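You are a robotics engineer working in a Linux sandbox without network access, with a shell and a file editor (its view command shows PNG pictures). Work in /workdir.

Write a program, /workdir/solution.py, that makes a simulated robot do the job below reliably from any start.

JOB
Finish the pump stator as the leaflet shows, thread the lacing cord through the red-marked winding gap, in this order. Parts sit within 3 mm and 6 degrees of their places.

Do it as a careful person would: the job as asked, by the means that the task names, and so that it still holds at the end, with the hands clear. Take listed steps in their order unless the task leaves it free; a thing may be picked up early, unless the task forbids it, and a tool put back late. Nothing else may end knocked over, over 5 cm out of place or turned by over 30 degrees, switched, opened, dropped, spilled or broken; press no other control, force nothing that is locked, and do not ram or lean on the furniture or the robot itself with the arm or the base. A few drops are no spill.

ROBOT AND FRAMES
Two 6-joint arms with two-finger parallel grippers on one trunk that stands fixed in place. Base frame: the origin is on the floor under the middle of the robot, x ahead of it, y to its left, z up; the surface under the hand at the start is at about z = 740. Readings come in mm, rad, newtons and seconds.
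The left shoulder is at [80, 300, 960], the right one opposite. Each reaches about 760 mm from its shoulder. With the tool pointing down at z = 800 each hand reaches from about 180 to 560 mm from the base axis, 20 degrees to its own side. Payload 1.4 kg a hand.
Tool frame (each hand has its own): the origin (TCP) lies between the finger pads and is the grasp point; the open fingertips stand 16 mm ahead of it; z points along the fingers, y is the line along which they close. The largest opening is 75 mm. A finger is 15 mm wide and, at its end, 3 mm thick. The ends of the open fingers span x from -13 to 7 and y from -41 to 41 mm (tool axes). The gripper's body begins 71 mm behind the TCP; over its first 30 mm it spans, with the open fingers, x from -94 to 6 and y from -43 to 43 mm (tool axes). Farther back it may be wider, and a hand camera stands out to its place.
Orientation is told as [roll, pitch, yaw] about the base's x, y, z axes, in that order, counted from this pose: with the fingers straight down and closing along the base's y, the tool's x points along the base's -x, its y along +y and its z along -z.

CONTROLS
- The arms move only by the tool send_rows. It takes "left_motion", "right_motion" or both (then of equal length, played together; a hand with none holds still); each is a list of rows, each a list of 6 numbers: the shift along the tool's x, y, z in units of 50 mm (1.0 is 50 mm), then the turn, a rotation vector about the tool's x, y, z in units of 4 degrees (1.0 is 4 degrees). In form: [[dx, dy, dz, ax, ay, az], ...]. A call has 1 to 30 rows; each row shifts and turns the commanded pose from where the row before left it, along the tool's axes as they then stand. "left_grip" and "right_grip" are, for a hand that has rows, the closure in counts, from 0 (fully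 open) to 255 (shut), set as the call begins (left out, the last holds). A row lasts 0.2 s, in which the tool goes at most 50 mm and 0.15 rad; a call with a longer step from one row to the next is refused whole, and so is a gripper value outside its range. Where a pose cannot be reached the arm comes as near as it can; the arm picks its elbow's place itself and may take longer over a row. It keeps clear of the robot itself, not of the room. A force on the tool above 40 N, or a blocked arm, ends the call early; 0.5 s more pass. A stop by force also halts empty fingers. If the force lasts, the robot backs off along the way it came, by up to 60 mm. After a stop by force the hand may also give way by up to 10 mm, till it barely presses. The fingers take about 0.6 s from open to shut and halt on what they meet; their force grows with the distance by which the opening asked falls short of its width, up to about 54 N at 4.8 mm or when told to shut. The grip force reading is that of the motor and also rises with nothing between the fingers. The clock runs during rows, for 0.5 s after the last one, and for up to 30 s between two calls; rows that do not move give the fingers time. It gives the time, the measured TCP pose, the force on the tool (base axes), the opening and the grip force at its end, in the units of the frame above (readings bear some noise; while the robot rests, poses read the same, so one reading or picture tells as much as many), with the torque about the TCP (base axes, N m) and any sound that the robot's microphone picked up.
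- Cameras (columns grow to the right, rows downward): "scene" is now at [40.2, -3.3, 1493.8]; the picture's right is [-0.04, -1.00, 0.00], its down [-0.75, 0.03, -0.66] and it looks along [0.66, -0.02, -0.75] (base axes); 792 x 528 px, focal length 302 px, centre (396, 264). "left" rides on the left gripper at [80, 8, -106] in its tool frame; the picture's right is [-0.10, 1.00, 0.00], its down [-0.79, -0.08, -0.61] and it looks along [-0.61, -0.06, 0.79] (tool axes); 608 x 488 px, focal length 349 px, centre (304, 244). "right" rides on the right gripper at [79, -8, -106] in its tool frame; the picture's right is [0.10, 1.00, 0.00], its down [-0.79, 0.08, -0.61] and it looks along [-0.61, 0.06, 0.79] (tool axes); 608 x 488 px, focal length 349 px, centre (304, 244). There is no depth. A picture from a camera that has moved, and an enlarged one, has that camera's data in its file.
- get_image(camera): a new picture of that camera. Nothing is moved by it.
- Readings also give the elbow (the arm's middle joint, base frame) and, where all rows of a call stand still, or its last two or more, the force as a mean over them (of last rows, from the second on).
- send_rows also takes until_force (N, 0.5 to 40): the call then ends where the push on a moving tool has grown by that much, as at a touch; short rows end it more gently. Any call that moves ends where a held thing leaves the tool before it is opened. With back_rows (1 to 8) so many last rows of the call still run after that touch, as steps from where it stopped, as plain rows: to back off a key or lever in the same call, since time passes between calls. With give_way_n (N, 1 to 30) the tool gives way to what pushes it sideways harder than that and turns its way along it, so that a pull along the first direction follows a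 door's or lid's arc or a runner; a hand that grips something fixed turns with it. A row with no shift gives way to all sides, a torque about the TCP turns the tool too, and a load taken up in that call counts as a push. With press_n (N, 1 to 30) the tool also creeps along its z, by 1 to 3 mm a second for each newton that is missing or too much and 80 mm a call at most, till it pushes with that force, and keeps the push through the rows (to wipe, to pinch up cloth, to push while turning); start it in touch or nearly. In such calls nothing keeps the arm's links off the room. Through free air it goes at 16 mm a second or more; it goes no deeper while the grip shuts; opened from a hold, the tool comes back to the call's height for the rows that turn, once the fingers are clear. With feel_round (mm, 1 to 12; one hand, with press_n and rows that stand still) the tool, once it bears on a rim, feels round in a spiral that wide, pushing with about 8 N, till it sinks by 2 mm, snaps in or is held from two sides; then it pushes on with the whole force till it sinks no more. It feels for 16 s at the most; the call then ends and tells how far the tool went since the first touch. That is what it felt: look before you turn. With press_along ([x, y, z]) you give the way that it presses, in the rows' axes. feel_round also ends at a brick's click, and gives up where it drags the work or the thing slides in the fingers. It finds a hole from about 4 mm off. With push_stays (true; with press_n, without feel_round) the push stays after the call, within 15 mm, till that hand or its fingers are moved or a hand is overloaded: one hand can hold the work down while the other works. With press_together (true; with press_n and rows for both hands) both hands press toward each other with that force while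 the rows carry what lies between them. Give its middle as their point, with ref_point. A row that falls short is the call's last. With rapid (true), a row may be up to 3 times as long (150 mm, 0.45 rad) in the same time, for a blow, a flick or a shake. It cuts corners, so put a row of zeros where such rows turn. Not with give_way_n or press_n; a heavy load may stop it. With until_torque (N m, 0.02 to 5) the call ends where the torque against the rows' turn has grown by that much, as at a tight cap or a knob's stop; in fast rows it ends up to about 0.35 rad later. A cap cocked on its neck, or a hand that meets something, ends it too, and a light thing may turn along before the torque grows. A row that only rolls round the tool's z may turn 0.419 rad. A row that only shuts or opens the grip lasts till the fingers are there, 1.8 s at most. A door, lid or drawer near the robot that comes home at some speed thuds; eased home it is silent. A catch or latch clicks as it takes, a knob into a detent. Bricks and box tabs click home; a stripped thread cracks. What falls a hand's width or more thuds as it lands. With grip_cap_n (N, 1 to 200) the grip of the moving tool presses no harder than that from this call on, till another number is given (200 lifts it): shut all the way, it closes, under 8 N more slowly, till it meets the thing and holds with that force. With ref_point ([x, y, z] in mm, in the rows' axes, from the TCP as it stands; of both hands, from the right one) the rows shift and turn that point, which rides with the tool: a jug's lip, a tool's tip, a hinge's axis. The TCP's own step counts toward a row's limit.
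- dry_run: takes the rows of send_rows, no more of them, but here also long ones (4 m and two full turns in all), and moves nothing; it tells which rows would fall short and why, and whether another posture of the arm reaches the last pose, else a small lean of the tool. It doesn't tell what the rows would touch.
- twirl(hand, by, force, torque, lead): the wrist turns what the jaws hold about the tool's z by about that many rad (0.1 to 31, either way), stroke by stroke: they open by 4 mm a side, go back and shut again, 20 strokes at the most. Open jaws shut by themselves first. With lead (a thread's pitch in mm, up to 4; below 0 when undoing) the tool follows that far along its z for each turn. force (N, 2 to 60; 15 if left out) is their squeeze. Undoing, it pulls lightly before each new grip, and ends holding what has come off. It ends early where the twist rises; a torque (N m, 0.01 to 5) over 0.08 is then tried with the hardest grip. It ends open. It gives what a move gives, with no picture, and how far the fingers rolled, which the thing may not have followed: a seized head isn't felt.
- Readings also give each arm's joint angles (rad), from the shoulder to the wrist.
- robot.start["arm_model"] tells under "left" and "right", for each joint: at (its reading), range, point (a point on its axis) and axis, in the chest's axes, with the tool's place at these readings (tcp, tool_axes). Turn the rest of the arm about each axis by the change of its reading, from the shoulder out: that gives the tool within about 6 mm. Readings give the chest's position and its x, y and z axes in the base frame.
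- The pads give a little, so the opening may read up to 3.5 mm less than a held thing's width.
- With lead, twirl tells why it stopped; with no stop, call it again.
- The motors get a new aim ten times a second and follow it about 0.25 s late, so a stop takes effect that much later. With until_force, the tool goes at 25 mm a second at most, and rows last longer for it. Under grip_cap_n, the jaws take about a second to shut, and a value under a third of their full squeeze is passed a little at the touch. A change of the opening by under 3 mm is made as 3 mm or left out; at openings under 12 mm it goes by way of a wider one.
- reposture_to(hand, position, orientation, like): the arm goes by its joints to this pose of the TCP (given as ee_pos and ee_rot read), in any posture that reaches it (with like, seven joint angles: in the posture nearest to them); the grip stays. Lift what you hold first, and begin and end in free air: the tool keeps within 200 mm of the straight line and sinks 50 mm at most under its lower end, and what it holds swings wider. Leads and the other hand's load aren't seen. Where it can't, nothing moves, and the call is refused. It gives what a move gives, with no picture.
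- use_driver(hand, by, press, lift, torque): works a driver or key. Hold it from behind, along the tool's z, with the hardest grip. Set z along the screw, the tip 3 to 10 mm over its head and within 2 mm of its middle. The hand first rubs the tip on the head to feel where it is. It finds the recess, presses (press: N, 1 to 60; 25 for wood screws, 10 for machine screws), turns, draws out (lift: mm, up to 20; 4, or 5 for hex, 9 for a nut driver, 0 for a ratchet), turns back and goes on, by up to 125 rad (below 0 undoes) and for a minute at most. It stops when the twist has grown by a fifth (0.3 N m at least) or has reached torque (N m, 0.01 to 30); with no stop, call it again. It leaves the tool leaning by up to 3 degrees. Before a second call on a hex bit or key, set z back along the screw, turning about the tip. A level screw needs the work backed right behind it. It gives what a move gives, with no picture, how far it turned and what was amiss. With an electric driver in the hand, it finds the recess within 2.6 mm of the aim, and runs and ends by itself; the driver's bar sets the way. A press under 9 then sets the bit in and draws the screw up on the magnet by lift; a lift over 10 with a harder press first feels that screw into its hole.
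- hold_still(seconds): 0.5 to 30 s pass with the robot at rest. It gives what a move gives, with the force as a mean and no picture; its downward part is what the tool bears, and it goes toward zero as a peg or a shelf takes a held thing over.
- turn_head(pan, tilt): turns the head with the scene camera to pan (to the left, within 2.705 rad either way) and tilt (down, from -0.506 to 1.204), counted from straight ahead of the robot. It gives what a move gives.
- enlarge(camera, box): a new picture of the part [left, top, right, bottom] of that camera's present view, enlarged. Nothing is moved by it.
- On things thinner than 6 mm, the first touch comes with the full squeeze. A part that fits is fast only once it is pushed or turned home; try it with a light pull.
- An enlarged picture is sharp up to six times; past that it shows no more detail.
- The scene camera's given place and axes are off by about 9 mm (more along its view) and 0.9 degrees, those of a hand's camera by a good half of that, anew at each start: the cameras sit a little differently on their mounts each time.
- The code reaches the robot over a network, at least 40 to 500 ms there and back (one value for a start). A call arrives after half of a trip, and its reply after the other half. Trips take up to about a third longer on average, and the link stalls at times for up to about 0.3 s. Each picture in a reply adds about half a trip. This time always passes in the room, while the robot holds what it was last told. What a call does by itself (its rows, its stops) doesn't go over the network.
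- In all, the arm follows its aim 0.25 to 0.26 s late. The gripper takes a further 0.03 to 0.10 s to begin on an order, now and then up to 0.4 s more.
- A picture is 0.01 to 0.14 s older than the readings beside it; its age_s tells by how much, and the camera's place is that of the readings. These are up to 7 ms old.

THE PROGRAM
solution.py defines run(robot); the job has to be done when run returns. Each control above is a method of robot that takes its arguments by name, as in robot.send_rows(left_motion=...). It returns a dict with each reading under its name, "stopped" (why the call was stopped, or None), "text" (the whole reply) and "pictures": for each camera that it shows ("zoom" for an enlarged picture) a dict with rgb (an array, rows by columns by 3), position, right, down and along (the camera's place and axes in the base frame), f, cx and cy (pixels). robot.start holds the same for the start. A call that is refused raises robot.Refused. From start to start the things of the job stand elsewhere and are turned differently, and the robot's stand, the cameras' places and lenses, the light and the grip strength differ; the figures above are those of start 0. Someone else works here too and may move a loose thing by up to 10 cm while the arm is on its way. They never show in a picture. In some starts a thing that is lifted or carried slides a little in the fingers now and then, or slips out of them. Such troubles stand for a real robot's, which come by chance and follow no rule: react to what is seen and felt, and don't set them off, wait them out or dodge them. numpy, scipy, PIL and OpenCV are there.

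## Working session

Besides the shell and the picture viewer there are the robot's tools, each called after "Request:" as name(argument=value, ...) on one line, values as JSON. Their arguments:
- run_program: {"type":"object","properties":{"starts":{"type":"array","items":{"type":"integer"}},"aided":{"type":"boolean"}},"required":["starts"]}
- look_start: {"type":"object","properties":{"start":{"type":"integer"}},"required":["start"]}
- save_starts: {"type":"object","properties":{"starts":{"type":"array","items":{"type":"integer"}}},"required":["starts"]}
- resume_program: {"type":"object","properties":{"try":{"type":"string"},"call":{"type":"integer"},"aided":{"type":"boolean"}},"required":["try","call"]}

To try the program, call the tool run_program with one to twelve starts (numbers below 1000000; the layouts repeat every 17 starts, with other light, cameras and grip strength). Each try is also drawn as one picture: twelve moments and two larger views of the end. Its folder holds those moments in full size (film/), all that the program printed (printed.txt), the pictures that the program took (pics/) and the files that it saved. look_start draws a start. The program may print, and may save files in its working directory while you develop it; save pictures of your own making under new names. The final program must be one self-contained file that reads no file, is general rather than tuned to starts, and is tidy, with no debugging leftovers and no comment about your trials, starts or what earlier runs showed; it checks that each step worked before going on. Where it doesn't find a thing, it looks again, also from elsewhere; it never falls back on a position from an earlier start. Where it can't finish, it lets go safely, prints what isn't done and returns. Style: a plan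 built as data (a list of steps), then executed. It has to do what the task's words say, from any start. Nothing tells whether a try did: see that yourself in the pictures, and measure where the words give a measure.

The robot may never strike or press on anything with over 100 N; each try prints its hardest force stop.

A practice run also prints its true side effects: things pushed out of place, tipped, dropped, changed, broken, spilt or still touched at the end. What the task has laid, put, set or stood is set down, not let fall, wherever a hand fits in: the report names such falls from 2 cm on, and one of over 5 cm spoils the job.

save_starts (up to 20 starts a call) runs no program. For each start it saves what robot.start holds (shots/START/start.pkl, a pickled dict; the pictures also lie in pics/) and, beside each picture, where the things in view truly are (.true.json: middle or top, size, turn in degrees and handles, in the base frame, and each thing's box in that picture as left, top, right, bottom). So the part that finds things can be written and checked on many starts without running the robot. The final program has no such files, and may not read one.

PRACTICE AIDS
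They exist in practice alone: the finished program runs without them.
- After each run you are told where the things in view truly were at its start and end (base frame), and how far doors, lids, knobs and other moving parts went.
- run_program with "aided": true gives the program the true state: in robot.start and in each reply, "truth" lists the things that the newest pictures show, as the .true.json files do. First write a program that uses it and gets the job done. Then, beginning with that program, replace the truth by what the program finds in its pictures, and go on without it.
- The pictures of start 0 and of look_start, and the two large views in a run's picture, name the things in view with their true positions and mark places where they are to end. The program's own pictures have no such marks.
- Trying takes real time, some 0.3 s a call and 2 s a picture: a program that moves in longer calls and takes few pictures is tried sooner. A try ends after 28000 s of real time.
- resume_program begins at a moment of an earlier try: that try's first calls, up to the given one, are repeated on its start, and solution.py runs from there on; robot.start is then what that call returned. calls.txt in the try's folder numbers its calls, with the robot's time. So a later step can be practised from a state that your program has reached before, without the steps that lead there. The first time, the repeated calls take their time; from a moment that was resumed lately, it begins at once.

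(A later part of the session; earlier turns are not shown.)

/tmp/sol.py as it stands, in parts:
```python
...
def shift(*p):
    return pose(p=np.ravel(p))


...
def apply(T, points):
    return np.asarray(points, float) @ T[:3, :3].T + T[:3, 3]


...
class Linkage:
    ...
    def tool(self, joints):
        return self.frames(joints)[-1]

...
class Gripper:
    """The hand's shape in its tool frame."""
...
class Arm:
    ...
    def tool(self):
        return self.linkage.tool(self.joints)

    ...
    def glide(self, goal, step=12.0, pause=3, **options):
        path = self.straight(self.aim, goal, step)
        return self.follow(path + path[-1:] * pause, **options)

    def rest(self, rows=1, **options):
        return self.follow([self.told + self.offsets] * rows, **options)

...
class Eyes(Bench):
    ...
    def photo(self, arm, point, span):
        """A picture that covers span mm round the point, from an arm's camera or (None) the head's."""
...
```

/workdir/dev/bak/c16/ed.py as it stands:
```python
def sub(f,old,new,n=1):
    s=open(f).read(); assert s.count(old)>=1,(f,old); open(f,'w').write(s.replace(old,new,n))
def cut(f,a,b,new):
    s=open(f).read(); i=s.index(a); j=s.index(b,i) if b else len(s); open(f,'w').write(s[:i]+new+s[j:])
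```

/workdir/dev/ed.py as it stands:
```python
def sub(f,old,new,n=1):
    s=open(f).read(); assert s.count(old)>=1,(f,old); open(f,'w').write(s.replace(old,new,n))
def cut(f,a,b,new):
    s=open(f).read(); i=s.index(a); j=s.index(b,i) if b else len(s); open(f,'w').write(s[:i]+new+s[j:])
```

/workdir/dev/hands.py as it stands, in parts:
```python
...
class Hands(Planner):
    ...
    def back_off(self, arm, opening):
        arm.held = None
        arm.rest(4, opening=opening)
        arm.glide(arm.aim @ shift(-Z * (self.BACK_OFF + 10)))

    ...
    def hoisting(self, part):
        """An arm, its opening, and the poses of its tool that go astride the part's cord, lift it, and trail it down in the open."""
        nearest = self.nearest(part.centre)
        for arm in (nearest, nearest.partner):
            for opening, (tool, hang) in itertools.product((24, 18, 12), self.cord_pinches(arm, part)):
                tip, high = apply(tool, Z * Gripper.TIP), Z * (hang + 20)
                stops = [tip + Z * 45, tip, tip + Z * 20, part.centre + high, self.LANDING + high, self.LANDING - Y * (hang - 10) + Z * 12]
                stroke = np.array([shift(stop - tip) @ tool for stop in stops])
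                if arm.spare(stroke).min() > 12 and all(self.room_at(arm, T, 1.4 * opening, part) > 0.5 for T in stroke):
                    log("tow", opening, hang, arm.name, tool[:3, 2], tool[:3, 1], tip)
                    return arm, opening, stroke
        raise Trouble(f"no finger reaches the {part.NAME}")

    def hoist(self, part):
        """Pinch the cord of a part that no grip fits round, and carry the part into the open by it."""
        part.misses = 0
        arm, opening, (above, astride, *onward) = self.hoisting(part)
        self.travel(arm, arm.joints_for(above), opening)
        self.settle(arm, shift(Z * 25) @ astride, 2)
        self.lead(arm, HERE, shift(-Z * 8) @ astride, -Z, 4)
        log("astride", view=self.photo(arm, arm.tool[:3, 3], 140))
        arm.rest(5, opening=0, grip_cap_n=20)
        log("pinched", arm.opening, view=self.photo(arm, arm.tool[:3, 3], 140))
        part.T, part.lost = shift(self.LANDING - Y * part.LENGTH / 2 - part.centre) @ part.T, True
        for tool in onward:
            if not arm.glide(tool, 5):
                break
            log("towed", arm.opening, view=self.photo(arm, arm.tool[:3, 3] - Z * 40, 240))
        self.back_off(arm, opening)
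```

View /tmp/s.png

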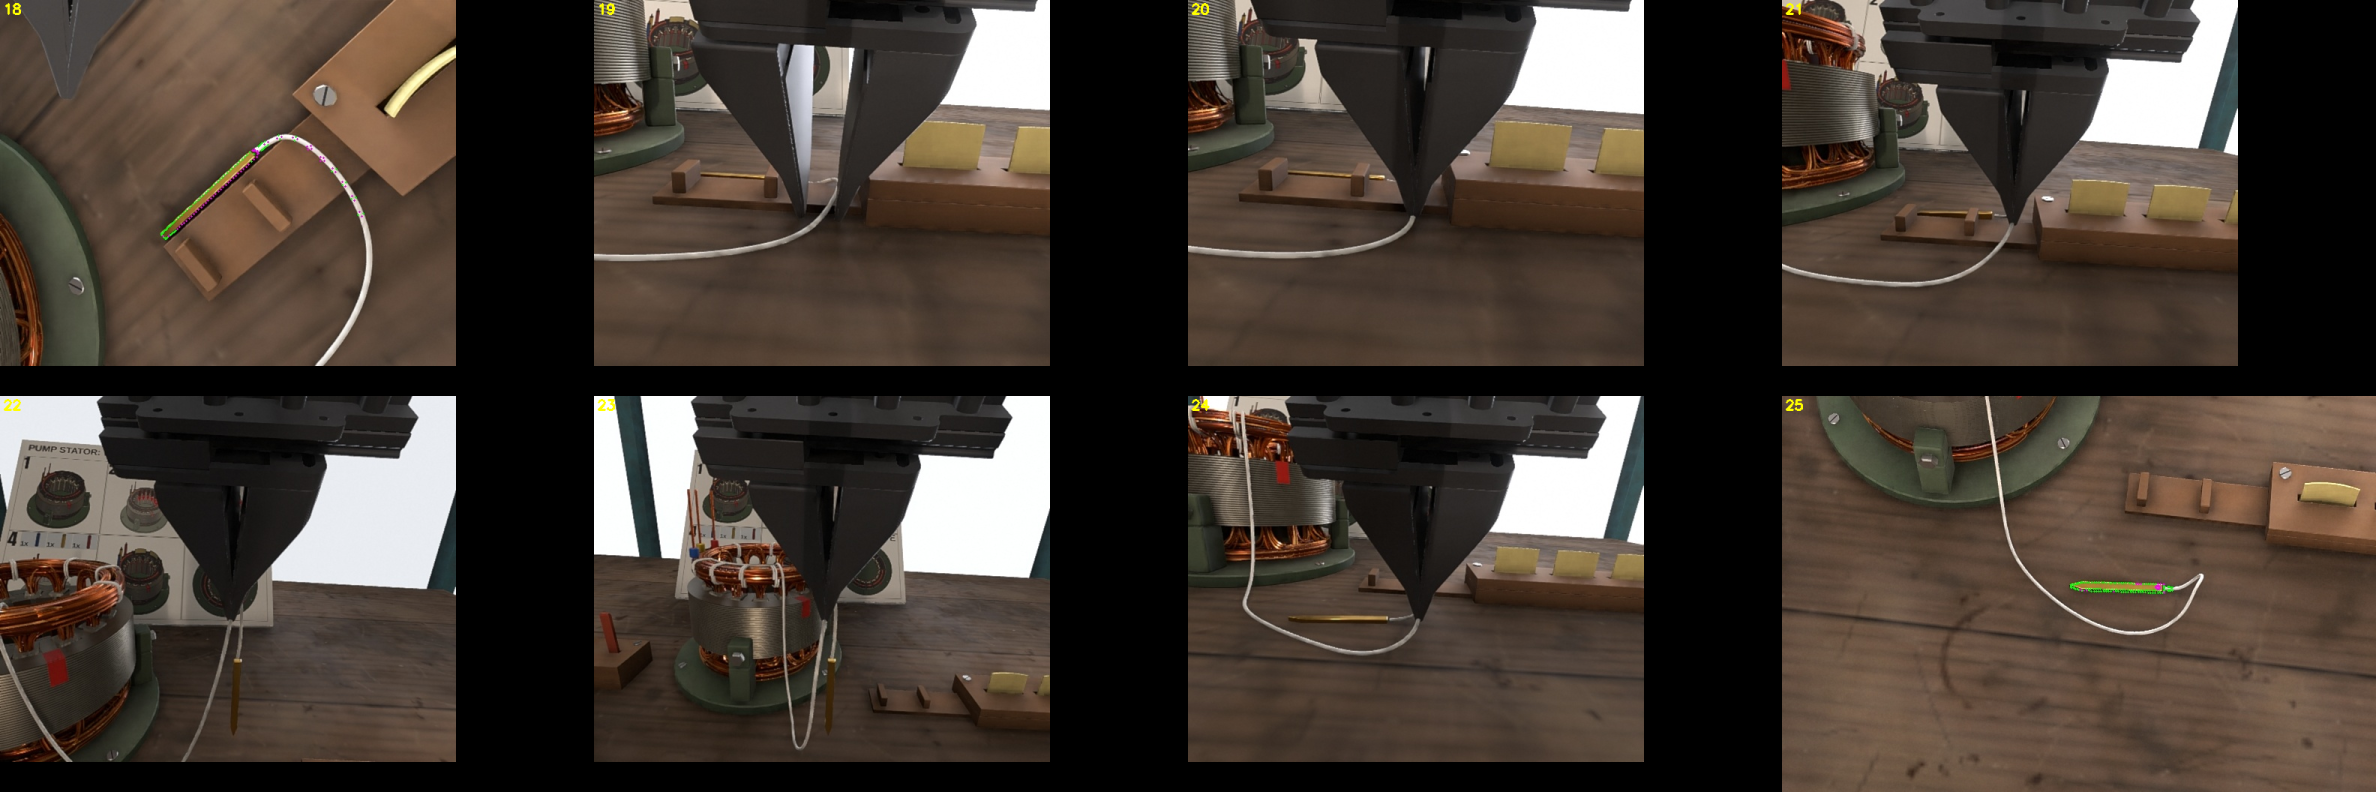

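```bash
cd /workdir/dev; ./py - <<'E'
from ed import *
sub('hands.py','''        """An arm, its opening, and the poses of its tool that go astride the part's cord, lift it, and trail it down in the open."""''',
'''        """An arm, its opening, and the tool's poses that go astride the part's cord, lift it, trail it down in the open and leave."""''')
sub('hands.py','''                tip, high = apply(tool, Z * Gripper.TIP), Z * (hang + 20)
                stops = [tip + Z * 45, tip, tip + Z * 20, part.centre + high, self.LANDING + high, self.LANDING - Y * (hang - 10) + Z * 12]
''','''                tip, high, end = apply(tool, Z * Gripper.TIP), Z * (hang + 20), self.LANDING - Y * (hang - 10)
                stops = [tip + Z * 45, tip, tip + Z * 20, part.centre + high, self.LANDING + high, end + Z * 12, end + Z * 65]
''')
sub('hands.py','''(above, astride, *onward) = self''','''(above, astride, *onward, away) = self''')
sub('hands.py','''view=self.photo(arm, arm.tool[:3, 3] - Z * 40, 240))
        self.back_off(arm, opening)''','''view=self.photo(arm, arm.tool[:3, 3] - Z * 40, 240))
        arm.rest(4, opening=opening)
        arm.glide(away)''')
E
cat work.py
```

```text
from hands import *

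# ---------------------------------------------------------------- putting parts in


class Fitter(Hands):
    def post(self, arm, tools, points, part, stay=True):
        """Send the other hand's camera to where it sees these points from the side while the arm's tool takes these poses."""
        watcher = arm.partner
        own = unit(points.mean(0) - (tools[0] @ arm.mount)[:3, 3])
        near = watcher.joints + self.chance.normal(0, 0.5 * (not stay), 6)

        def cost(sights, postures):
            return np.abs(postures - near).max(1) + 10 * np.maximum(np.abs(sights @ own) - 0.5, 0)

        others = [arm.joints_for(tool) for tool in tools] + [arm.joints]
        try:
            self.travel(watcher, self.vantage(watcher, points, part, cost, (15, 60), (220, 320), others, stay), insist=False)
        except Unreachable:
            self.park(watcher)
        else:
            if not watcher.trimmed:
                self.sight_stator(self.photo(watcher, Z * 25, 200), 12)

    def watch(self, arm, point, span, part):
        """A picture of a part from an arm's camera that the stator has set right, or None."""
        local = apply(inv(arm.camera), point)
        if not (arm.trimmed and local[2] < 510 and (np.abs(local[:2]) < local[2] * arm.lens[1] / arm.lens[0] / 2).all()):
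            return None
        view = self.photo(arm, point, span)
        self.sight_stator(view)
        return self.screen(view, part)

    def measure(self, arm, seat, span=125):
        """Set the held part's pose right by pictures of it with the stator."""
        part = arm.held
        part.T = arm.tool @ arm.in_hand
        point = (part.centre + seat.over(seat.T, seat.STROKE)[:3, 3]) / 2
        own = self.photo(arm, point, span)
        placed = self.sight_stator(own, 4 if arm.trimmed else 16)
        part.T = arm.tool @ arm.in_hand
        lever, snug = leverage(HERE, part.T[:3, 3]), self.slack(arm, self.SNUG)
        placed = self.DRIFT * (2 if arm.trimmed else 12) if placed is None else 4 * lever @ placed @ lever.T + self.DRIFT / 4
        view = seat.watched and self.watch(arm.partner, point, span, part)
        held = self.fit_held(arm, own, not view or locate(part, [view], part.T, placed + 4 * snug).share < 0.7).covariance
        if view:
            self.compare(arm, view, placed, 4 * (snug if held is None else held), seat.offset(part.T)[0] > seat.STROKE + 8)

    def compare(self, arm, view, placed, held, in_the_open):
        """Correct the hand's place and the part's place in it, with these covariances, by the other hand's picture."""
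        part = arm.held
        fit, slack = locate(part, [view], part.T, placed + held, 3), self.slack(arm, self.SLID)
        if fit.share < 0.75 and in_the_open:
            other = locate(part, [view], part.T, placed + slack, 12)
            log("  wide", fit.share, fit.merit, "->", other.share, other.merit, twist_to(part.T, other.T))
            if other.share > 0.8 and other.merit > fit.merit + 0.2:
                fit, held = other, slack
        miss = twist_to(part.T, fit.T)
        log("watched", fit.share, fit.count, miss, view=view, items=[(part, fit.T)])
        if fit.share > 0.6 and fit.count >= 20:
            arm.trim(nudged(part.T, placed @ np.linalg.solve(placed + held, miss)) @ inv(part.T))
            arm.in_hand, part.T = inv(arm.tool) @ fit.T, fit.T
            if held is slack and (np.array(apart(arm.expected, arm.in_hand)) > (3, 5)).any():
                log("SLID by watcher")
                arm.keep(part, Hold(inv(arm.in_hand), arm.hold.width))

    def enter(self, arm, seat, chain):
        """Line the held part up with the seat's mouth and lead it in; True if the pictures show it inside."""
        def lead(lift):
            self.lead(arm, arm.in_hand, seat.over(chain.way, lift), -seat.out, 3, seat.FORCE)

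        self.measure(arm, seat)
        lead(seat.STROKE + 4)
        for _ in range(6):
            self.measure(arm, seat)
            lift, miss = seat.offset(arm.held.T)
            log("AT", lift - seat.STROKE, miss)
            if np.linalg.norm(miss) < seat.PLAY:
                break
            arm.glide(shift(-0.8 * miss) @ seat.over(arm.aim, max(seat.STROKE + 5 - lift, 0)))
        checkpoint(self, "mouth")
        depth, arm.expected = min(seat.ENTRY, seat.STROKE - chain.lift), arm.in_hand
        lead(seat.STROKE - depth)
        self.measure(arm, seat)
        lift, miss = seat.offset(arm.held.T)
        log("ENTRY", lift < seat.STROKE - depth / 2 and np.linalg.norm(miss) < seat.ASTRAY, lift - seat.STROKE, miss)
        if lift > seat.STROKE - depth / 2 or np.linalg.norm(miss) > seat.ASTRAY:
            return False
        self.lead(arm, arm.in_hand, seat.over(chain.way, chain.lift), -seat.out, 7, seat.FORCE + 2.5, 0.2)
        checkpoint(self, "release")
        self.measure(arm, seat)
        seat.released = max(seat.offset(arm.held.T)[0], 0)
        log("RELEASE", seat.released < min(seat.STROKE - 0.7 * depth, seat.DROP + 4), seat.offset(arm.held.T))
        return seat.released < min(seat.STROKE - 0.7 * depth, seat.DROP + 4)

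    def insert(self, chain, seat):
        """Put the held part into its seat and let go; False if it has slid so that it needs another hold."""
        arm, hold = chain.links[0]
        part = arm.held
        tools = [seat.over(chain.way, lift) @ hold.T for lift in (seat.STROKE, chain.lift, seat.STROKE + self.APPROACH)]
        self.travel(arm, arm.joints_for(tools[-1]))
        points = np.vstack([apply(seat.over(chain.way, seat.STROKE + 4), part.spine(0, part.LENGTH * 0.6)),
                            apply(seat.T, part.spine(*part.SHOWN))])
        checkpoint(self, "approach")
        for attempt in range(6):
            seat.watched = attempt >= seat.ALONE or self.inspect(arm).ends < 0.7
            if seat.watched:
                self.post(arm, tools, points, part, attempt % 2 == 0)
            self.measure(arm, seat, 200)
            if arm.hold is not hold:
                return False
            self.lead(arm, arm.in_hand, seat.over(chain.way, seat.STROKE + self.HOVER), -seat.out, 14, 8)
            seat.part, seat.arm, part.seated = part, arm, True
            if self.enter(arm, seat, chain):
                arm.let_go(5)
                arm.glide(seat.over(arm.aim, seat.RETREAT), 6)
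                return True
            part.seated, seat.released = False, np.inf
            arm.glide(seat.over(arm.aim, seat.STROKE + 25 - min(seat.offset(part.T)[0], seat.STROKE - seat.ENTRY)), 5)
            arm.keep(part, arm.hold)
        raise Trouble(f"the {part.NAME} would not go in")

    def look_across(self, arm, seat):
        """Take a camera to where it sees a seat across the bore."""
        way = apply(turn(Z, self.chance.uniform(-25, 25)), unit(seat.T[:3, 3] * (1, 1, 0)))
        points = apply(seat.T, seat.part.spine(*seat.part.SHOWN))
        with contextlib.suppress(Unreachable):
            self.travel(arm, self.vantage(arm, points, seat.part, lambda sights, _: -sights @ way, (25, 50), (170, 260),
                                          [arm.partner.joints]), insist=False)
            self.sight_stator(self.photo(arm, Z * 25, 200), 12)

    def examine(self, seat, lookers):
        """Find how the part has come to rest in its seat; where it doesn't show, these arms look from elsewhere in turn."""
        part = seat.part
        point = apply(seat.T, Z * np.mean(part.SHOWN))
        for looker in (None, *lookers):
            if looker:
                self.look_across(looker, seat)
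            views = [self.watch(arm, point, 130, part) for arm in self.arms if looker or seat.watched or arm is seat.arm]
            T = seat.find([view for view in views if view])
            for view in filter(None, views):
                log("examine", view.arm.name, view=view, items=[(part, seat.T if T is None else T)])
            log_truth(part.NAME)
            if T is not None:
                part.T, part.seated, part.lost = T, True, False
                return
        part.seated = False
        raise Lost(part)

    def touching(self, arm, tool, way, part, T):
        """Where the shut fingers, coming along this way toward a tool pose, first touch a part that stands at T."""
        balls, tool = arm.gripper.balls(0), shift(-way * 20) @ tool
        for _ in range(12):
            gap = min((part.distance(apply(inv(T) @ tool, balls[:, :3])) - balls[:, 3]).min(),
                      arm.gripper.distance(apply(inv(tool) @ T, part.spots), 0).min())
            if gap < 0.2:
                break
            tool = shift(way * gap) @ tool
        return tool

    def fingering(self, part, way, points, goal):
        """An arm and the two ends of a stroke of its shut fingers that pushes the part to the goal, near one of the points."""
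        tools = []
        for heading, tilt, roll in itertools.product(range(0, 360, 15), range(0, 80, 8), range(-90, 91, 30)):
            axes = tool_axes(heading, tilt) @ turn(Z, roll)
            corners = apply(axes, Gripper.SHUT_TIP)
            leading = corners @ (way - Z / 2)
            tools += [shift(point - corners[leading > leading.max() - 2].mean(0)) @ axes for point in points]
        tools, options = np.array(tools), []
        for arm in self.arms:
            spares = np.min([arm.spare(shift(by) @ tools) for by in (Z * 35 - way * 5, way * 10)], 0)
            for k in self.chance.permutation(np.flatnonzero(spares > 6))[:200]:
                if self.room_at(arm, tools[k], 0, part) > 0.5:
                    first = shift(-way * 5) @ self.touching(arm, tools[k], way, part, part.T)
                    last = self.touching(arm, tools[k], way, part, goal)
                    gap = min(self.room_at(arm, T, 0, part) for T in (shift(Z * 35) @ first, first, last))
                    spare = min(spares[k], arm.spare(last))
                    if gap > 0.5 and spare > 4:
                        cost = scarce(gap, 5, 16) + scarce(spare, 45, 60) + apart(first, tools[k])[0] / 2 + 3 * first[2, 2]
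                        options.append((cost, len(options), arm, first, last))
        if not options:
            raise Trouble(f"no finger reaches the {part.NAME}")
        log("fingering", len(options), min(options)[0], min(options)[2].name, min(options)[3][:3, 1:].T, twist_to(*min(options)[3:]))
        return min(options)[2:]

    def nudge(self, seat, way, points, goal):
        """Push a seated part along this way, near one of these points, with the shut fingertips till it would stand at the goal."""
        part = seat.part
        arm, first, last = self.fingering(part, way, points, goal)
        above = shift(Z * 35) @ first
        self.travel(arm, arm.joints_for(above), 0)
        self.post(arm, [first, last, above], self.exposed(part), part)
        for height in (35, 12, 0):
            self.settle(arm, shift(Z * height) @ first, 2.5 if height else 1.5)
            self.sight_stator(self.photo(arm, part.centre, 160), 12)
        self.lead(arm, HERE, last, way, 3, 8)
        log("nudged", twist_to(last, arm.tool), view=self.photo(arm.partner, part.centre, 100))
        arm.glide(shift(-way * 6) @ arm.aim, 3)
        arm.glide(shift(Z * 40) @ arm.aim, 6)

    def plan_for(self, seat):
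        """The chain for the part in the hand, or for the handiest one; a hemmed-in part is first brought into the open."""
        holder = self.holder
        parts = [part for part in self.parts if isinstance(part, seat.kind) and (not part.seated or holder and holder.held is part)]
        for moves in range(5):
            if all(part.lost for part in parts):
                self.find(parts[0])
            known = [part for part in parts if not part.lost]
            chain = self.chain(seat, known, holder)
            part = chain.part if chain else known[0]
            lying = not (holder or part.racked or moves == 4)
            if lying and isinstance(part, Bodkin) and (not chain or part.misses > 1):
                self.hoist(part)
            elif lying and chain and len(chain.links) > 1 and self.way_out(part) is not None:
                self.carry_out(chain, self.way_out(part))
            else:
                break
        if not chain:
            raise Trouble("no grip takes it there")
        return chain

    def place(self, seat):
        for _ in range(12):
            chain = self.plan_for(seat)
            if not chain.links[0][0].held:
                self.pick(chain)
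            elif len(chain.links) > 1:
                self.hand_over(chain)
            elif self.insert(chain, seat):
                return
        raise Trouble("it keeps sliding in the fingers")

    def fit(self, seat):
        """Put a part into its seat and see that it sits right; one that was lost there is looked for there once more."""
        if seat.part and seat.part.lost and not self.holder:
            with contextlib.suppress(Lost):
                self.examine(seat, (seat.arm, seat.arm.partner))
        for _ in range(6):
            if self.holder or not (seat.part and seat.part.seated):
                self.place(seat)
                checkpoint(self, "placed")
            self.examine(seat, (seat.arm.partner, seat.arm) * 2)
            push = seat.remedy(seat.part)
            if not push:
                return
            self.nudge(seat, *push)
        raise Trouble("it won't sit right")
```

```bash
cd /workdir/dev; ./py - <<'E'
from ed import *
sub('hands.py','''        """An arm, its opening, and the tool's poses that go astride the part's cord, lift it, trail it down in the open and leave."""''',
'''        """An arm, its opening, and the poses of its tool that go astride the part's cord, lift it, and trail it down in the open."""''')
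sub('hands.py','''                tip, high, end = apply(tool, Z * Gripper.TIP), Z * (hang + 20), self.LANDING - Y * (hang - 10)
                stops = [tip + Z * 45, tip, tip + Z * 20, part.centre + high, self.LANDING + high, end + Z * 12, end + Z * 65]
''','''                tip, high = apply(tool, Z * Gripper.TIP), Z * (hang + 20)
                stops = [tip + Z * 45, tip, tip + Z * 20, part.centre + high, self.LANDING + high, self.LANDING - Y * (hang - 10) + Z * 12]
''')
sub('hands.py','''(above, astride, *onward, away) = self''','''(above, astride, *onward) = self''')
sub('hands.py','''        arm.glide(away)''','''        arm.glide(shift(Z * 50) @ arm.aim)''')
E
rm -rf ../runs/052_*/{ov,cp,pics} ../runs/053_*/{ov,cp,pics}; cat ../solution.py; du -sh /workdir
```

```text
import sys
sys.path.insert(0,'/workdir/dev')
from drive import run
637M	/workdir
```

Request:
run_program(starts=[16,33,50,67,84,101,118,135], aided=true)

```text
start 16: the program ran to its end; ended at 606 s after 221 calls; force stops 0; side effects: none; picture: runs/054_start16/film.png
truly, at the start (base frame, mm): slot wedge middle [446.0, 465.0, 779.0], turned -90.0 degrees; slot wedge middle [446.0, 429.0, 779.0], turned -90.0 degrees; slot wedge middle [446.0, 393.0, 779.0], turned -90.0 degrees; slot wedge middle [446.0, 357.0, 779.0], turned -90.0 degrees; slot wedge middle [446.0, 321.0, 779.0], turned -90.0 degrees; slot wedge middle [446.0, 285.0, 779.0], turned -90.0 degrees; phase separator middle [425.0, -100.0, 766.0], turned -90.0 degrees; phase separator middle [425.0, -148.0, 766.0], turned -90.0 degrees; phase separator middle [425.0, -196.0, 766.0], turned -90.0 degrees; red lead sleeve middle [425.0, -282.0, 782.0], turned -90.0 degrees; yellow lead sleeve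 middle [425.0, -319.0, 782.0], turned -90.0 degrees; blue lead sleeve middle [425.0, -245.0, 782.0], turned -90.0 degrees; lacing cord middle [406.0, 47.0, 772.0]; red-marked winding gap top [454.0, 104.0, 843.0], turned -45.0 degrees; lacing bodkin middle [443.0, -6.0, 742.0], turned -90.0 degrees; pump stator leaflet middle [758.0, 133.0, 873.0], turned -85.0 degrees
truly, at the end (base frame, mm): slot wedge middle [446.0, 465.0, 779.0], turned -90.0 degrees; slot wedge middle [446.0, 429.0, 779.0], turned -90.0 degrees; slot wedge middle [449.0, 393.0, 779.0], turned -90.0 degrees; slot wedge middle [446.0, 357.0, 779.0], turned -90.0 degrees; slot wedge middle [446.0, 321.0, 779.0], turned -90.0 degrees; slot wedge middle [446.0, 285.0, 779.0], turned -90.0 degrees; phase separator middle [425.0, -100.0, 766.0], turned -90.0 degrees; phase separator middle [425.0, -148.0, 766.0], turned -90.0 degrees; phase separator middle [425.0, -196.0, 766.0], turned -90.0 degrees; red lead sleeve middle [425.0, -282.0, 782.0], turned -90.0 degrees; yellow lead sleeve middle [425.0, -319.0, 782.0], turned -90.0 degrees; blue lead sleeve middle [425.0, -245.0, 782.0], turned -90.0 degrees; lacing cord middle [415.0, 143.0, 815.0]; red-marked winding gap top [454.0, 104.0, 843.0], turned -45.0 degrees; yellow patch lead middle [400.0, 649.0, 743.0]; lacing bodkin middle [389.0, 216.0, 742.0], turned -134.0 degrees

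start 33: the program ran to its end; ended at 682 s after 250 calls; force stops 0; side effects: none; picture: runs/054_start33/film.png
truly, at the start (base frame, mm): slot wedge middle [446.0, 465.0, 779.0], turned -90.0 degrees; slot wedge middle [446.0, 429.0, 779.0], turned -90.0 degrees; slot wedge middle [446.0, 393.0, 779.0], turned -90.0 degrees; slot wedge middle [446.0, 357.0, 779.0], turned -90.0 degrees; slot wedge middle [446.0, 321.0, 779.0], turned -90.0 degrees; slot wedge middle [446.0, 285.0, 779.0], turned -90.0 degrees; phase separator middle [425.0, -100.0, 766.0], turned -90.0 degrees; phase separator middle [425.0, -148.0, 766.0], turned -90.0 degrees; phase separator middle [425.0, -196.0, 766.0], turned -90.0 degrees; red lead sleeve middle [425.0, -282.0, 782.0], turned -90.0 degrees; yellow lead sleeve middle [425.0, -319.0, 782.0], turned -90.0 degrees; blue lead sleeve middle [425.0, -245.0, 782.0], turned -90.0 degrees; lacing cord middle [406.0, 47.0, 772.0]; red-marked winding gap top [454.0, 104.0, 843.0], turned -45.0 degrees; lacing bodkin middle [443.0, -6.0, 742.0], turned -90.0 degrees; blue patch lead middle [500.0, 649.0, 743.0]
truly, at the end (base frame, mm): slot wedge middle [446.0, 465.0, 779.0], turned -90.0 degrees; slot wedge middle [446.0, 429.0, 779.0], turned -90.0 degrees; slot wedge middle [446.0, 393.0, 779.0], turned -90.0 degrees; slot wedge middle [446.0, 357.0, 779.0], turned -90.0 degrees; slot wedge middle [446.0, 321.0, 779.0], turned -90.0 degrees; slot wedge middle [446.0, 285.0, 779.0], turned -90.0 degrees; phase separator middle [425.0, -100.0, 766.0], turned -90.0 degrees; phase separator middle [425.0, -148.0, 766.0], turned -90.0 degrees; phase separator middle [425.0, -196.0, 766.0], turned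 -90.0 degrees; red lead sleeve middle [425.0, -282.0, 782.0], turned -90.0 degrees; yellow lead sleeve middle [425.0, -319.0, 782.0], turned -90.0 degrees; blue lead sleeve middle [425.0, -245.0, 782.0], turned -90.0 degrees; lacing cord middle [416.0, 131.0, 823.0]; red-marked winding gap top [454.0, 104.0, 843.0], turned -45.0 degrees; yellow patch lead middle [400.0, 649.0, 743.0]; lacing bodkin middle [377.0, 218.0, 741.0], turned -133.0 degrees

start 50: the program ran to its end; ended at 504 s after 201 calls; force stops 0; side effects: none; picture: runs/054_start50/film.png
truly, at the start (base frame, mm): slot wedge middle [446.0, 465.0, 779.0], turned -90.0 degrees; slot wedge middle [446.0, 429.0, 779.0], turned -90.0 degrees; slot wedge middle [446.0, 393.0, 779.0], turned -90.0 degrees; slot wedge middle [446.0, 357.0, 779.0], turned -90.0 degrees; slot wedge middle [446.0, 321.0, 779.0], turned -90.0 degrees; slot wedge middle [446.0, 285.0, 779.0], turned -90.0 degrees; phase separator middle [425.0, -100.0, 766.0], turned -90.0 degrees; phase separator middle [425.0, -148.0, 766.0], turned -90.0 degrees; phase separator middle [425.0, -196.0, 766.0], turned -90.0 degrees; red lead sleeve middle [425.0, -282.0, 782.0], turned -90.0 degrees; yellow lead sleeve middle [425.0, -319.0, 782.0], turned -90.0 degrees; blue lead sleeve middle [425.0, -245.0, 782.0], turned -90.0 degrees; lacing cord middle [406.0, 47.0, 772.0]; red-marked winding gap top [454.0, 104.0, 843.0], turned -45.0 degrees; lacing bodkin middle [443.0, -6.0, 742.0], turned -90.0 degrees; pump stator leaflet middle [758.0, 133.0, 873.0], turned -85.0 degrees
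truly, at the end (base frame, mm): slot wedge middle [446.0, 465.0, 779.0], turned -90.0 degrees; slot wedge middle [446.0, 429.0, 779.0], turned -90.0 degrees; slot wedge middle [446.0, 393.0, 779.0], turned -90.0 degrees; slot wedge middle [446.0, 357.0, 779.0], turned -90.0 degrees; slot wedge middle [446.0, 321.0, 779.0], turned -90.0 degrees; slot wedge middle [446.0, 285.0, 779.0], turned -90.0 degrees; phase separator middle [425.0, -100.0, 766.0], turned -90.0 degrees; phase separator middle [425.0, -148.0, 766.0], turned -90.0 degrees; phase separator middle [425.0, -196.0, 766.0], turned -90.0 degrees; red lead sleeve middle [425.0, -282.0, 782.0], turned -90.0 degrees; yellow lead sleeve middle [425.0, -319.0, 782.0], turned -90.0 degrees; blue lead sleeve middle [425.0, -245.0, 782.0], turned -90.0 degrees; lacing cord middle [417.0, 129.0, 824.0]; red-marked winding gap top [454.0, 104.0, 843.0], turned -45.0 degrees; yellow patch lead middle [400.0, 649.0, 743.0]; lacing bodkin middle [386.0, 214.0, 742.0], turned -133.0 degrees

start 67: the program ran to its end; ended at 1278 s after 475 calls; force stops 0; side effects: none; picture: runs/054_start67/film.png
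truly, at the start (base frame, mm): slot wedge middle [446.0, 465.0, 779.0], turned -90.0 degrees; slot wedge middle [446.0, 429.0, 779.0], turned -90.0 degrees; slot wedge middle [446.0, 393.0, 779.0], turned -90.0 degrees; slot wedge middle [446.0, 357.0, 779.0], turned -90.0 degrees; slot wedge middle [446.0, 321.0, 779.0], turned -90.0 degrees; slot wedge middle [446.0, 285.0, 779.0], turned -90.0 degrees; phase separator middle [425.0, -100.0, 766.0], turned -90.0 degrees; phase separator middle [425.0, -148.0, 766.0], turned -90.0 degrees; phase separator middle [425.0, -196.0, 766.0], turned -90.0 degrees; red lead sleeve middle [425.0, -282.0, 782.0], turned -90.0 degrees; yellow lead sleeve middle [425.0, -319.0, 782.0], turned -90.0 degrees; blue lead sleeve middle [425.0, -245.0, 782.0], turned -90.0 degrees; lacing cord middle [406.0, 47.0, 772.0]; red-marked winding gap top [454.0, 104.0, 843.0], turned -45.0 degrees; lacing bodkin middle [443.0, -6.0, 742.0], turned -90.0 degrees; blue patch lead middle [500.0, 649.0, 743.0]
truly, at the end (base frame, mm): slot wedge middle [446.0, 465.0, 779.0], turned -90.0 degrees; slot wedge middle [446.0, 429.0, 779.0], turned -90.0 degrees; slot wedge middle [446.0, 393.0, 779.0], turned -90.0 degrees; slot wedge middle [446.0, 357.0, 779.0], turned -90.0 degrees; slot wedge middle [446.0, 321.0, 779.0], turned -90.0 degrees; slot wedge middle [446.0, 285.0, 779.0], turned -90.0 degrees; phase separator middle [425.0, -100.0, 766.0], turned -90.0 degrees; phase separator middle [425.0, -148.0, 766.0], turned -90.0 degrees; phase separator middle [425.0, -196.0, 766.0], turned -90.0 degrees; red lead sleeve middle [425.0, -282.0, 782.0], turned -90.0 degrees; yellow lead sleeve middle [425.0, -319.0, 782.0], turned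 -90.0 degrees; blue lead sleeve middle [425.0, -245.0, 782.0], turned -90.0 degrees; lacing cord middle [409.0, 81.0, 788.0]; red-marked winding gap top [454.0, 104.0, 843.0], turned -45.0 degrees; yellow patch lead middle [400.0, 649.0, 743.0]; blue patch lead middle [500.0, 649.0, 743.0]
gave up drawing the bodkin out of the gap the lacing bodkin is not where it should be

start 84: the program ran to its end; ended at 694 s after 240 calls; force stops 0; side effects: none; picture: runs/054_start84/film.png
truly, at the start (base frame, mm): slot wedge middle [446.0, 465.0, 779.0], turned -90.0 degrees; slot wedge middle [446.0, 429.0, 779.0], turned -90.0 degrees; slot wedge middle [446.0, 393.0, 779.0], turned -90.0 degrees; slot wedge middle [446.0, 357.0, 779.0], turned -90.0 degrees; slot wedge middle [446.0, 321.0, 779.0], turned -90.0 degrees; slot wedge middle [446.0, 285.0, 779.0], turned -90.0 degrees; phase separator middle [425.0, -100.0, 766.0], turned -90.0 degrees; phase separator middle [425.0, -148.0, 766.0], turned -90.0 degrees; phase separator middle [425.0, -196.0, 766.0], turned -90.0 degrees; red lead sleeve middle [425.0, -282.0, 782.0], turned -90.0 degrees; yellow lead sleeve middle [425.0, -319.0, 782.0], turned -90.0 degrees; blue lead sleeve middle [425.0, -245.0, 782.0], turned -90.0 degrees; lacing cord middle [406.0, 47.0, 772.0]; red-marked winding gap top [454.0, 104.0, 843.0], turned -45.0 degrees; lacing bodkin middle [443.0, -6.0, 742.0], turned -90.0 degrees; blue patch lead middle [500.0, 649.0, 743.0]
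truly, at the end (base frame, mm): slot wedge middle [446.0, 465.0, 779.0], turned -90.0 degrees; slot wedge middle [446.0, 429.0, 779.0], turned -90.0 degrees; slot wedge middle [446.0, 393.0, 779.0], turned -90.0 degrees; slot wedge middle [446.0, 357.0, 779.0], turned -90.0 degrees; slot wedge middle [446.0, 321.0, 779.0], turned -90.0 degrees; slot wedge middle [446.0, 285.0, 779.0], turned -90.0 degrees; phase separator middle [425.0, -100.0, 766.0], turned -90.0 degrees; phase separator middle [425.0, -148.0, 766.0], turned -90.0 degrees; phase separator middle [425.0, -196.0, 766.0], turned -90.0 degrees; red lead sleeve middle [425.0, -282.0, 782.0], turned -90.0 degrees; yellow lead sleeve middle [425.0, -319.0, 782.0], turned -90.0 degrees; blue lead sleeve middle [425.0, -245.0, 782.0], turned -90.0 degrees; lacing cord middle [417.0, 127.0, 823.0]; red-marked winding gap top [454.0, 104.0, 843.0], turned -45.0 degrees; yellow patch lead middle [400.0, 649.0, 743.0]; lacing bodkin middle [385.0, 215.0, 741.0], turned -134.0 degrees

start 101: the program ran to its end; ended at 533 s after 203 calls; force stops 0; side effects: none; picture: runs/054_start101/film.png
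truly, at the start (base frame, mm): slot wedge middle [446.0, 465.0, 779.0], turned -90.0 degrees; slot wedge middle [446.0, 429.0, 779.0], turned -90.0 degrees; slot wedge middle [446.0, 393.0, 779.0], turned -90.0 degrees; slot wedge middle [446.0, 357.0, 779.0], turned -90.0 degrees; slot wedge middle [446.0, 321.0, 779.0], turned -90.0 degrees; slot wedge middle [446.0, 285.0, 779.0], turned -90.0 degrees; phase separator middle [425.0, -100.0, 766.0], turned -90.0 degrees; phase separator middle [425.0, -148.0, 766.0], turned -90.0 degrees; phase separator middle [425.0, -196.0, 766.0], turned -90.0 degrees; red lead sleeve middle [425.0, -282.0, 782.0], turned -90.0 degrees; yellow lead sleeve middle [425.0, -319.0, 782.0], turned -90.0 degrees; blue lead sleeve middle [425.0, -245.0, 782.0], turned -90.0 degrees; lacing cord middle [406.0, 47.0, 772.0]; red-marked winding gap top [454.0, 104.0, 843.0], turned -45.0 degrees; lacing bodkin middle [443.0, -6.0, 742.0], turned -90.0 degrees; pump stator leaflet middle [758.0, 133.0, 873.0], turned -85.0 degrees
truly, at the end (base frame, mm): slot wedge middle [446.0, 465.0, 779.0], turned -90.0 degrees; slot wedge middle [446.0, 429.0, 779.0], turned -90.0 degrees; slot wedge middle [446.0, 393.0, 779.0], turned -90.0 degrees; slot wedge middle [446.0, 357.0, 779.0], turned -90.0 degrees; slot wedge middle [446.0, 321.0, 779.0], turned -90.0 degrees; slot wedge middle [446.0, 285.0, 779.0], turned -90.0 degrees; phase separator middle [425.0, -100.0, 766.0], turned -90.0 degrees; phase separator middle [425.0, -148.0, 766.0], turned -90.0 degrees; phase separator middle [425.0, -196.0, 766.0], turned -90.0 degrees; red lead sleeve middle [425.0, -282.0, 782.0], turned -90.0 degrees; yellow lead sleeve middle [425.0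, -319.0, 782.0], turned -90.0 degrees; blue lead sleeve middle [425.0, -245.0, 782.0], turned -90.0 degrees; lacing cord middle [417.0, 130.0, 823.0]; red-marked winding gap top [454.0, 104.0, 843.0], turned -45.0 degrees; yellow patch lead middle [400.0, 649.0, 743.0]; lacing bodkin middle [385.0, 215.0, 742.0], turned -134.0 degrees

start 118: the program ran to its end; ended at 468 s after 195 calls; force stops 0; side effects: none; picture: runs/054_start118/film.png
truly, at the start (base frame, mm): slot wedge middle [446.0, 465.0, 779.0], turned -90.0 degrees; slot wedge middle [446.0, 429.0, 779.0], turned -90.0 degrees; slot wedge middle [446.0, 393.0, 779.0], turned -90.0 degrees; slot wedge middle [446.0, 357.0, 779.0], turned -90.0 degrees; slot wedge middle [446.0, 321.0, 779.0], turned -90.0 degrees; slot wedge middle [446.0, 285.0, 779.0], turned -90.0 degrees; phase separator middle [425.0, -100.0, 766.0], turned -90.0 degrees; phase separator middle [425.0, -148.0, 766.0], turned -90.0 degrees; phase separator middle [425.0, -196.0, 766.0], turned -90.0 degrees; red lead sleeve middle [425.0, -282.0, 782.0], turned -90.0 degrees; yellow lead sleeve middle [425.0, -319.0, 782.0], turned -90.0 degrees; blue lead sleeve middle [425.0, -245.0, 782.0], turned -90.0 degrees; lacing cord middle [406.0, 47.0, 772.0]; red-marked winding gap top [454.0, 104.0, 843.0], turned -45.0 degrees; lacing bodkin middle [443.0, -6.0, 742.0], turned -90.0 degrees; yellow patch lead middle [400.0, 649.0, 743.0]
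truly, at the end (base frame, mm): slot wedge middle [446.0, 465.0, 779.0], turned -90.0 degrees; slot wedge middle [446.0, 429.0, 779.0], turned -90.0 degrees; slot wedge middle [446.0, 393.0, 779.0], turned -90.0 degrees; slot wedge middle [446.0, 357.0, 779.0], turned -90.0 degrees; slot wedge middle [446.0, 321.0, 779.0], turned -90.0 degrees; slot wedge middle [446.0, 285.0, 779.0], turned -90.0 degrees; phase separator middle [425.0, -100.0, 766.0], turned -90.0 degrees; phase separator middle [425.0, -148.0, 766.0], turned -90.0 degrees; phase separator middle [425.0, -196.0, 766.0], turned -90.0 degrees; red lead sleeve middle [425.0, -282.0, 782.0], turned -90.0 degrees; yellow lead sleeve middle [425.0, -319.0, 782.0], turned -90.0 degrees; blue lead sleeve middle [425.0, -245.0, 782.0], turned -90.0 degrees; lacing cord middle [417.0, 129.0, 822.0]; red-marked winding gap top [454.0, 104.0, 843.0], turned -45.0 degrees; yellow patch lead middle [400.0, 649.0, 743.0]; lacing bodkin middle [386.0, 214.0, 742.0], turned -134.0 degrees

start 135: the program ran to its end; ended at 535 s after 222 calls; force stops 0; side effects: none; picture: runs/054_start135/film.png
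truly, at the start (base frame, mm): slot wedge middle [446.0, 465.0, 779.0], turned -90.0 degrees; slot wedge middle [446.0, 429.0, 779.0], turned -90.0 degrees; slot wedge middle [446.0, 393.0, 779.0], turned -90.0 degrees; slot wedge middle [446.0, 357.0, 779.0], turned -90.0 degrees; slot wedge middle [446.0, 321.0, 779.0], turned -90.0 degrees; slot wedge middle [446.0, 285.0, 779.0], turned -90.0 degrees; phase separator middle [425.0, -100.0, 766.0], turned -90.0 degrees; phase separator middle [425.0, -148.0, 766.0], turned -90.0 degrees; phase separator middle [425.0, -196.0, 766.0], turned -90.0 degrees; red lead sleeve middle [425.0, -282.0, 782.0], turned -90.0 degrees; yellow lead sleeve middle [425.0, -319.0, 782.0], turned -90.0 degrees; blue lead sleeve middle [425.0, -245.0, 782.0], turned -90.0 degrees; lacing cord middle [406.0, 47.0, 772.0]; red-marked winding gap top [454.0, 104.0, 843.0], turned -45.0 degrees; lacing bodkin middle [443.0, -6.0, 742.0], turned -90.0 degrees; blue patch lead middle [500.0, 649.0, 743.0]
truly, at the end (base frame, mm): slot wedge middle [446.0, 465.0, 779.0], turned -90.0 degrees; slot wedge middle [446.0, 429.0, 779.0], turned -90.0 degrees; slot wedge middle [446.0, 393.0, 779.0], turned -90.0 degrees; slot wedge middle [446.0, 357.0, 779.0], turned -90.0 degrees; slot wedge middle [446.0, 321.0, 779.0], turned -90.0 degrees; slot wedge middle [446.0, 285.0, 779.0], turned -90.0 degrees; phase separator middle [425.0, -100.0, 766.0], turned -90.0 degrees; phase separator middle [425.0, -148.0, 766.0], turned -90.0 degrees; phase separator middle [425.0, -196.0, 766.0], turned -90.0 degrees; red lead sleeve middle [425.0, -282.0, 782.0], turned -90.0 degrees; yellow lead sleeve middle [425.0, -319.0, 782.0], turned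 -90.0 degrees; blue lead sleeve middle [425.0, -245.0, 782.0], turned -90.0 degrees; lacing cord middle [415.0, 131.0, 824.0]; red-marked winding gap top [454.0, 104.0, 843.0], turned -45.0 degrees; lacing bodkin middle [377.0, 218.0, 742.0], turned -132.0 degrees; yellow patch lead middle [400.0, 649.0, 743.0]
```

```bash
cd /workdir; grep -E "TROUBLE|SLID|ENTRY False|TEXT|tow [0-9]|bite" runs/054_*/log.txt | cut -c1-190
```

```text
runs/054_start101/log.txt:  384 c41 t162 tow 12 112.00 right [ 0.57 -0.04 -0.82] [0.07 1.   0.  ] [ -89.92 -193.73  -90.06] 
runs/054_start101/log.txt:  774 c151 t414 bite 16.78 
runs/054_start118/log.txt:  382 c40 t149 tow 12 110.00 right [ 0.57 -0.04 -0.82] [0.06 1.   0.  ] [ -87.9  -194.    -90.06] 
runs/054_start118/log.txt:  750 c145 t363 bite 17.98 
runs/054_start135/log.txt:  411 c40 t162 tow 12 110.00 right [ 0.57 -0.04 -0.82] [0.07 1.   0.  ] [ -88.36 -192.9   -90.06] 
runs/054_start135/log.txt:  769 c150 t387 bite 9.58 
runs/054_start135/log.txt:  840 c173 t431 bite 15.22 
runs/054_start16/log.txt:  410 c45 t174 TROUBLE no finger reaches the lacing bodkin Traceback (most recent call last):
runs/054_start16/log.txt:  442 c48 t202 tow 12 110.00 right [ 0.57 -0.04 -0.82] [0.07 1.   0.  ] [ -88.78 -194.37  -90.06] 
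runs/054_start16/log.txt:  959 c172 t500 bite 19.64 
runs/054_start33/log.txt:  387 c41 t166 tow 12 108.00 right [ 0.57 -0.1  -0.82] [0.17 0.99 0.  ] [ -89.7  -192.8   -90.06] 
runs/054_start33/log.txt:  890 c179 t532 bite 1.37 
runs/054_start33/log.txt:  939 c202 t576 bite 15.00 
runs/054_start50/log.txt:  397 c42 t168 tow 12 112.00 right [ 0.57 -0.04 -0.82] [0.07 1.   0.  ] [ -88.16 -193.92  -90.06] 
runs/054_start50/log.txt:  769 c152 t408 bite 17.79 
runs/054_start67/log.txt:  411 c43 t172 tow 12 112.00 right [ 0.57 -0.04 -0.82] [0.06 1.   0.  ] [ -88.96 -193.18  -90.06] 
runs/054_start67/log.txt:  918 c180 t513 TROUBLE the lacing bodkin is not where it should be Traceback (most recent call last):
runs/054_start67/log.txt:    bite = edge - (Stator.OUTSIDE - Bodkin.LENGTH + self.look_over(seat, wide))
runs/054_start67/log.txt: 1092 c248 t692 TROUBLE the lacing bodkin is not where it should be Traceback (most recent call last):
runs/054_start67/log.txt: 1236 c314 t844 TROUBLE the lacing bodkin is not where it should be Traceback (most recent call last):
runs/054_start67/log.txt: 1364 c336 t930 TROUBLE the lacing bodkin is not where it should be Traceback (most recent call last):
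runs/054_start67/log.txt: 1538 c405 t1115 TROUBLE the lacing bodkin is not where it should be Traceback (most recent call last):
runs/054_start67/log.txt: 1685 c472 t1270 TROUBLE the lacing bodkin is not where it should be Traceback (most recent call last):
runs/054_start84/log.txt:  419 c46 t187 TROUBLE no finger reaches the lacing bodkin Traceback (most recent call last):
runs/054_start84/log.txt:  477 c52 t235 tow 12 108.00 right [ 0.57 -0.04 -0.82] [0.06 1.   0.  ] [ -86.67 -193.85  -90.06] 
runs/054_start84/log.txt:  992 c168 t536 bite 10.03 
runs/054_start84/log.txt: 1045 c191 t591 bite 15.06 
```

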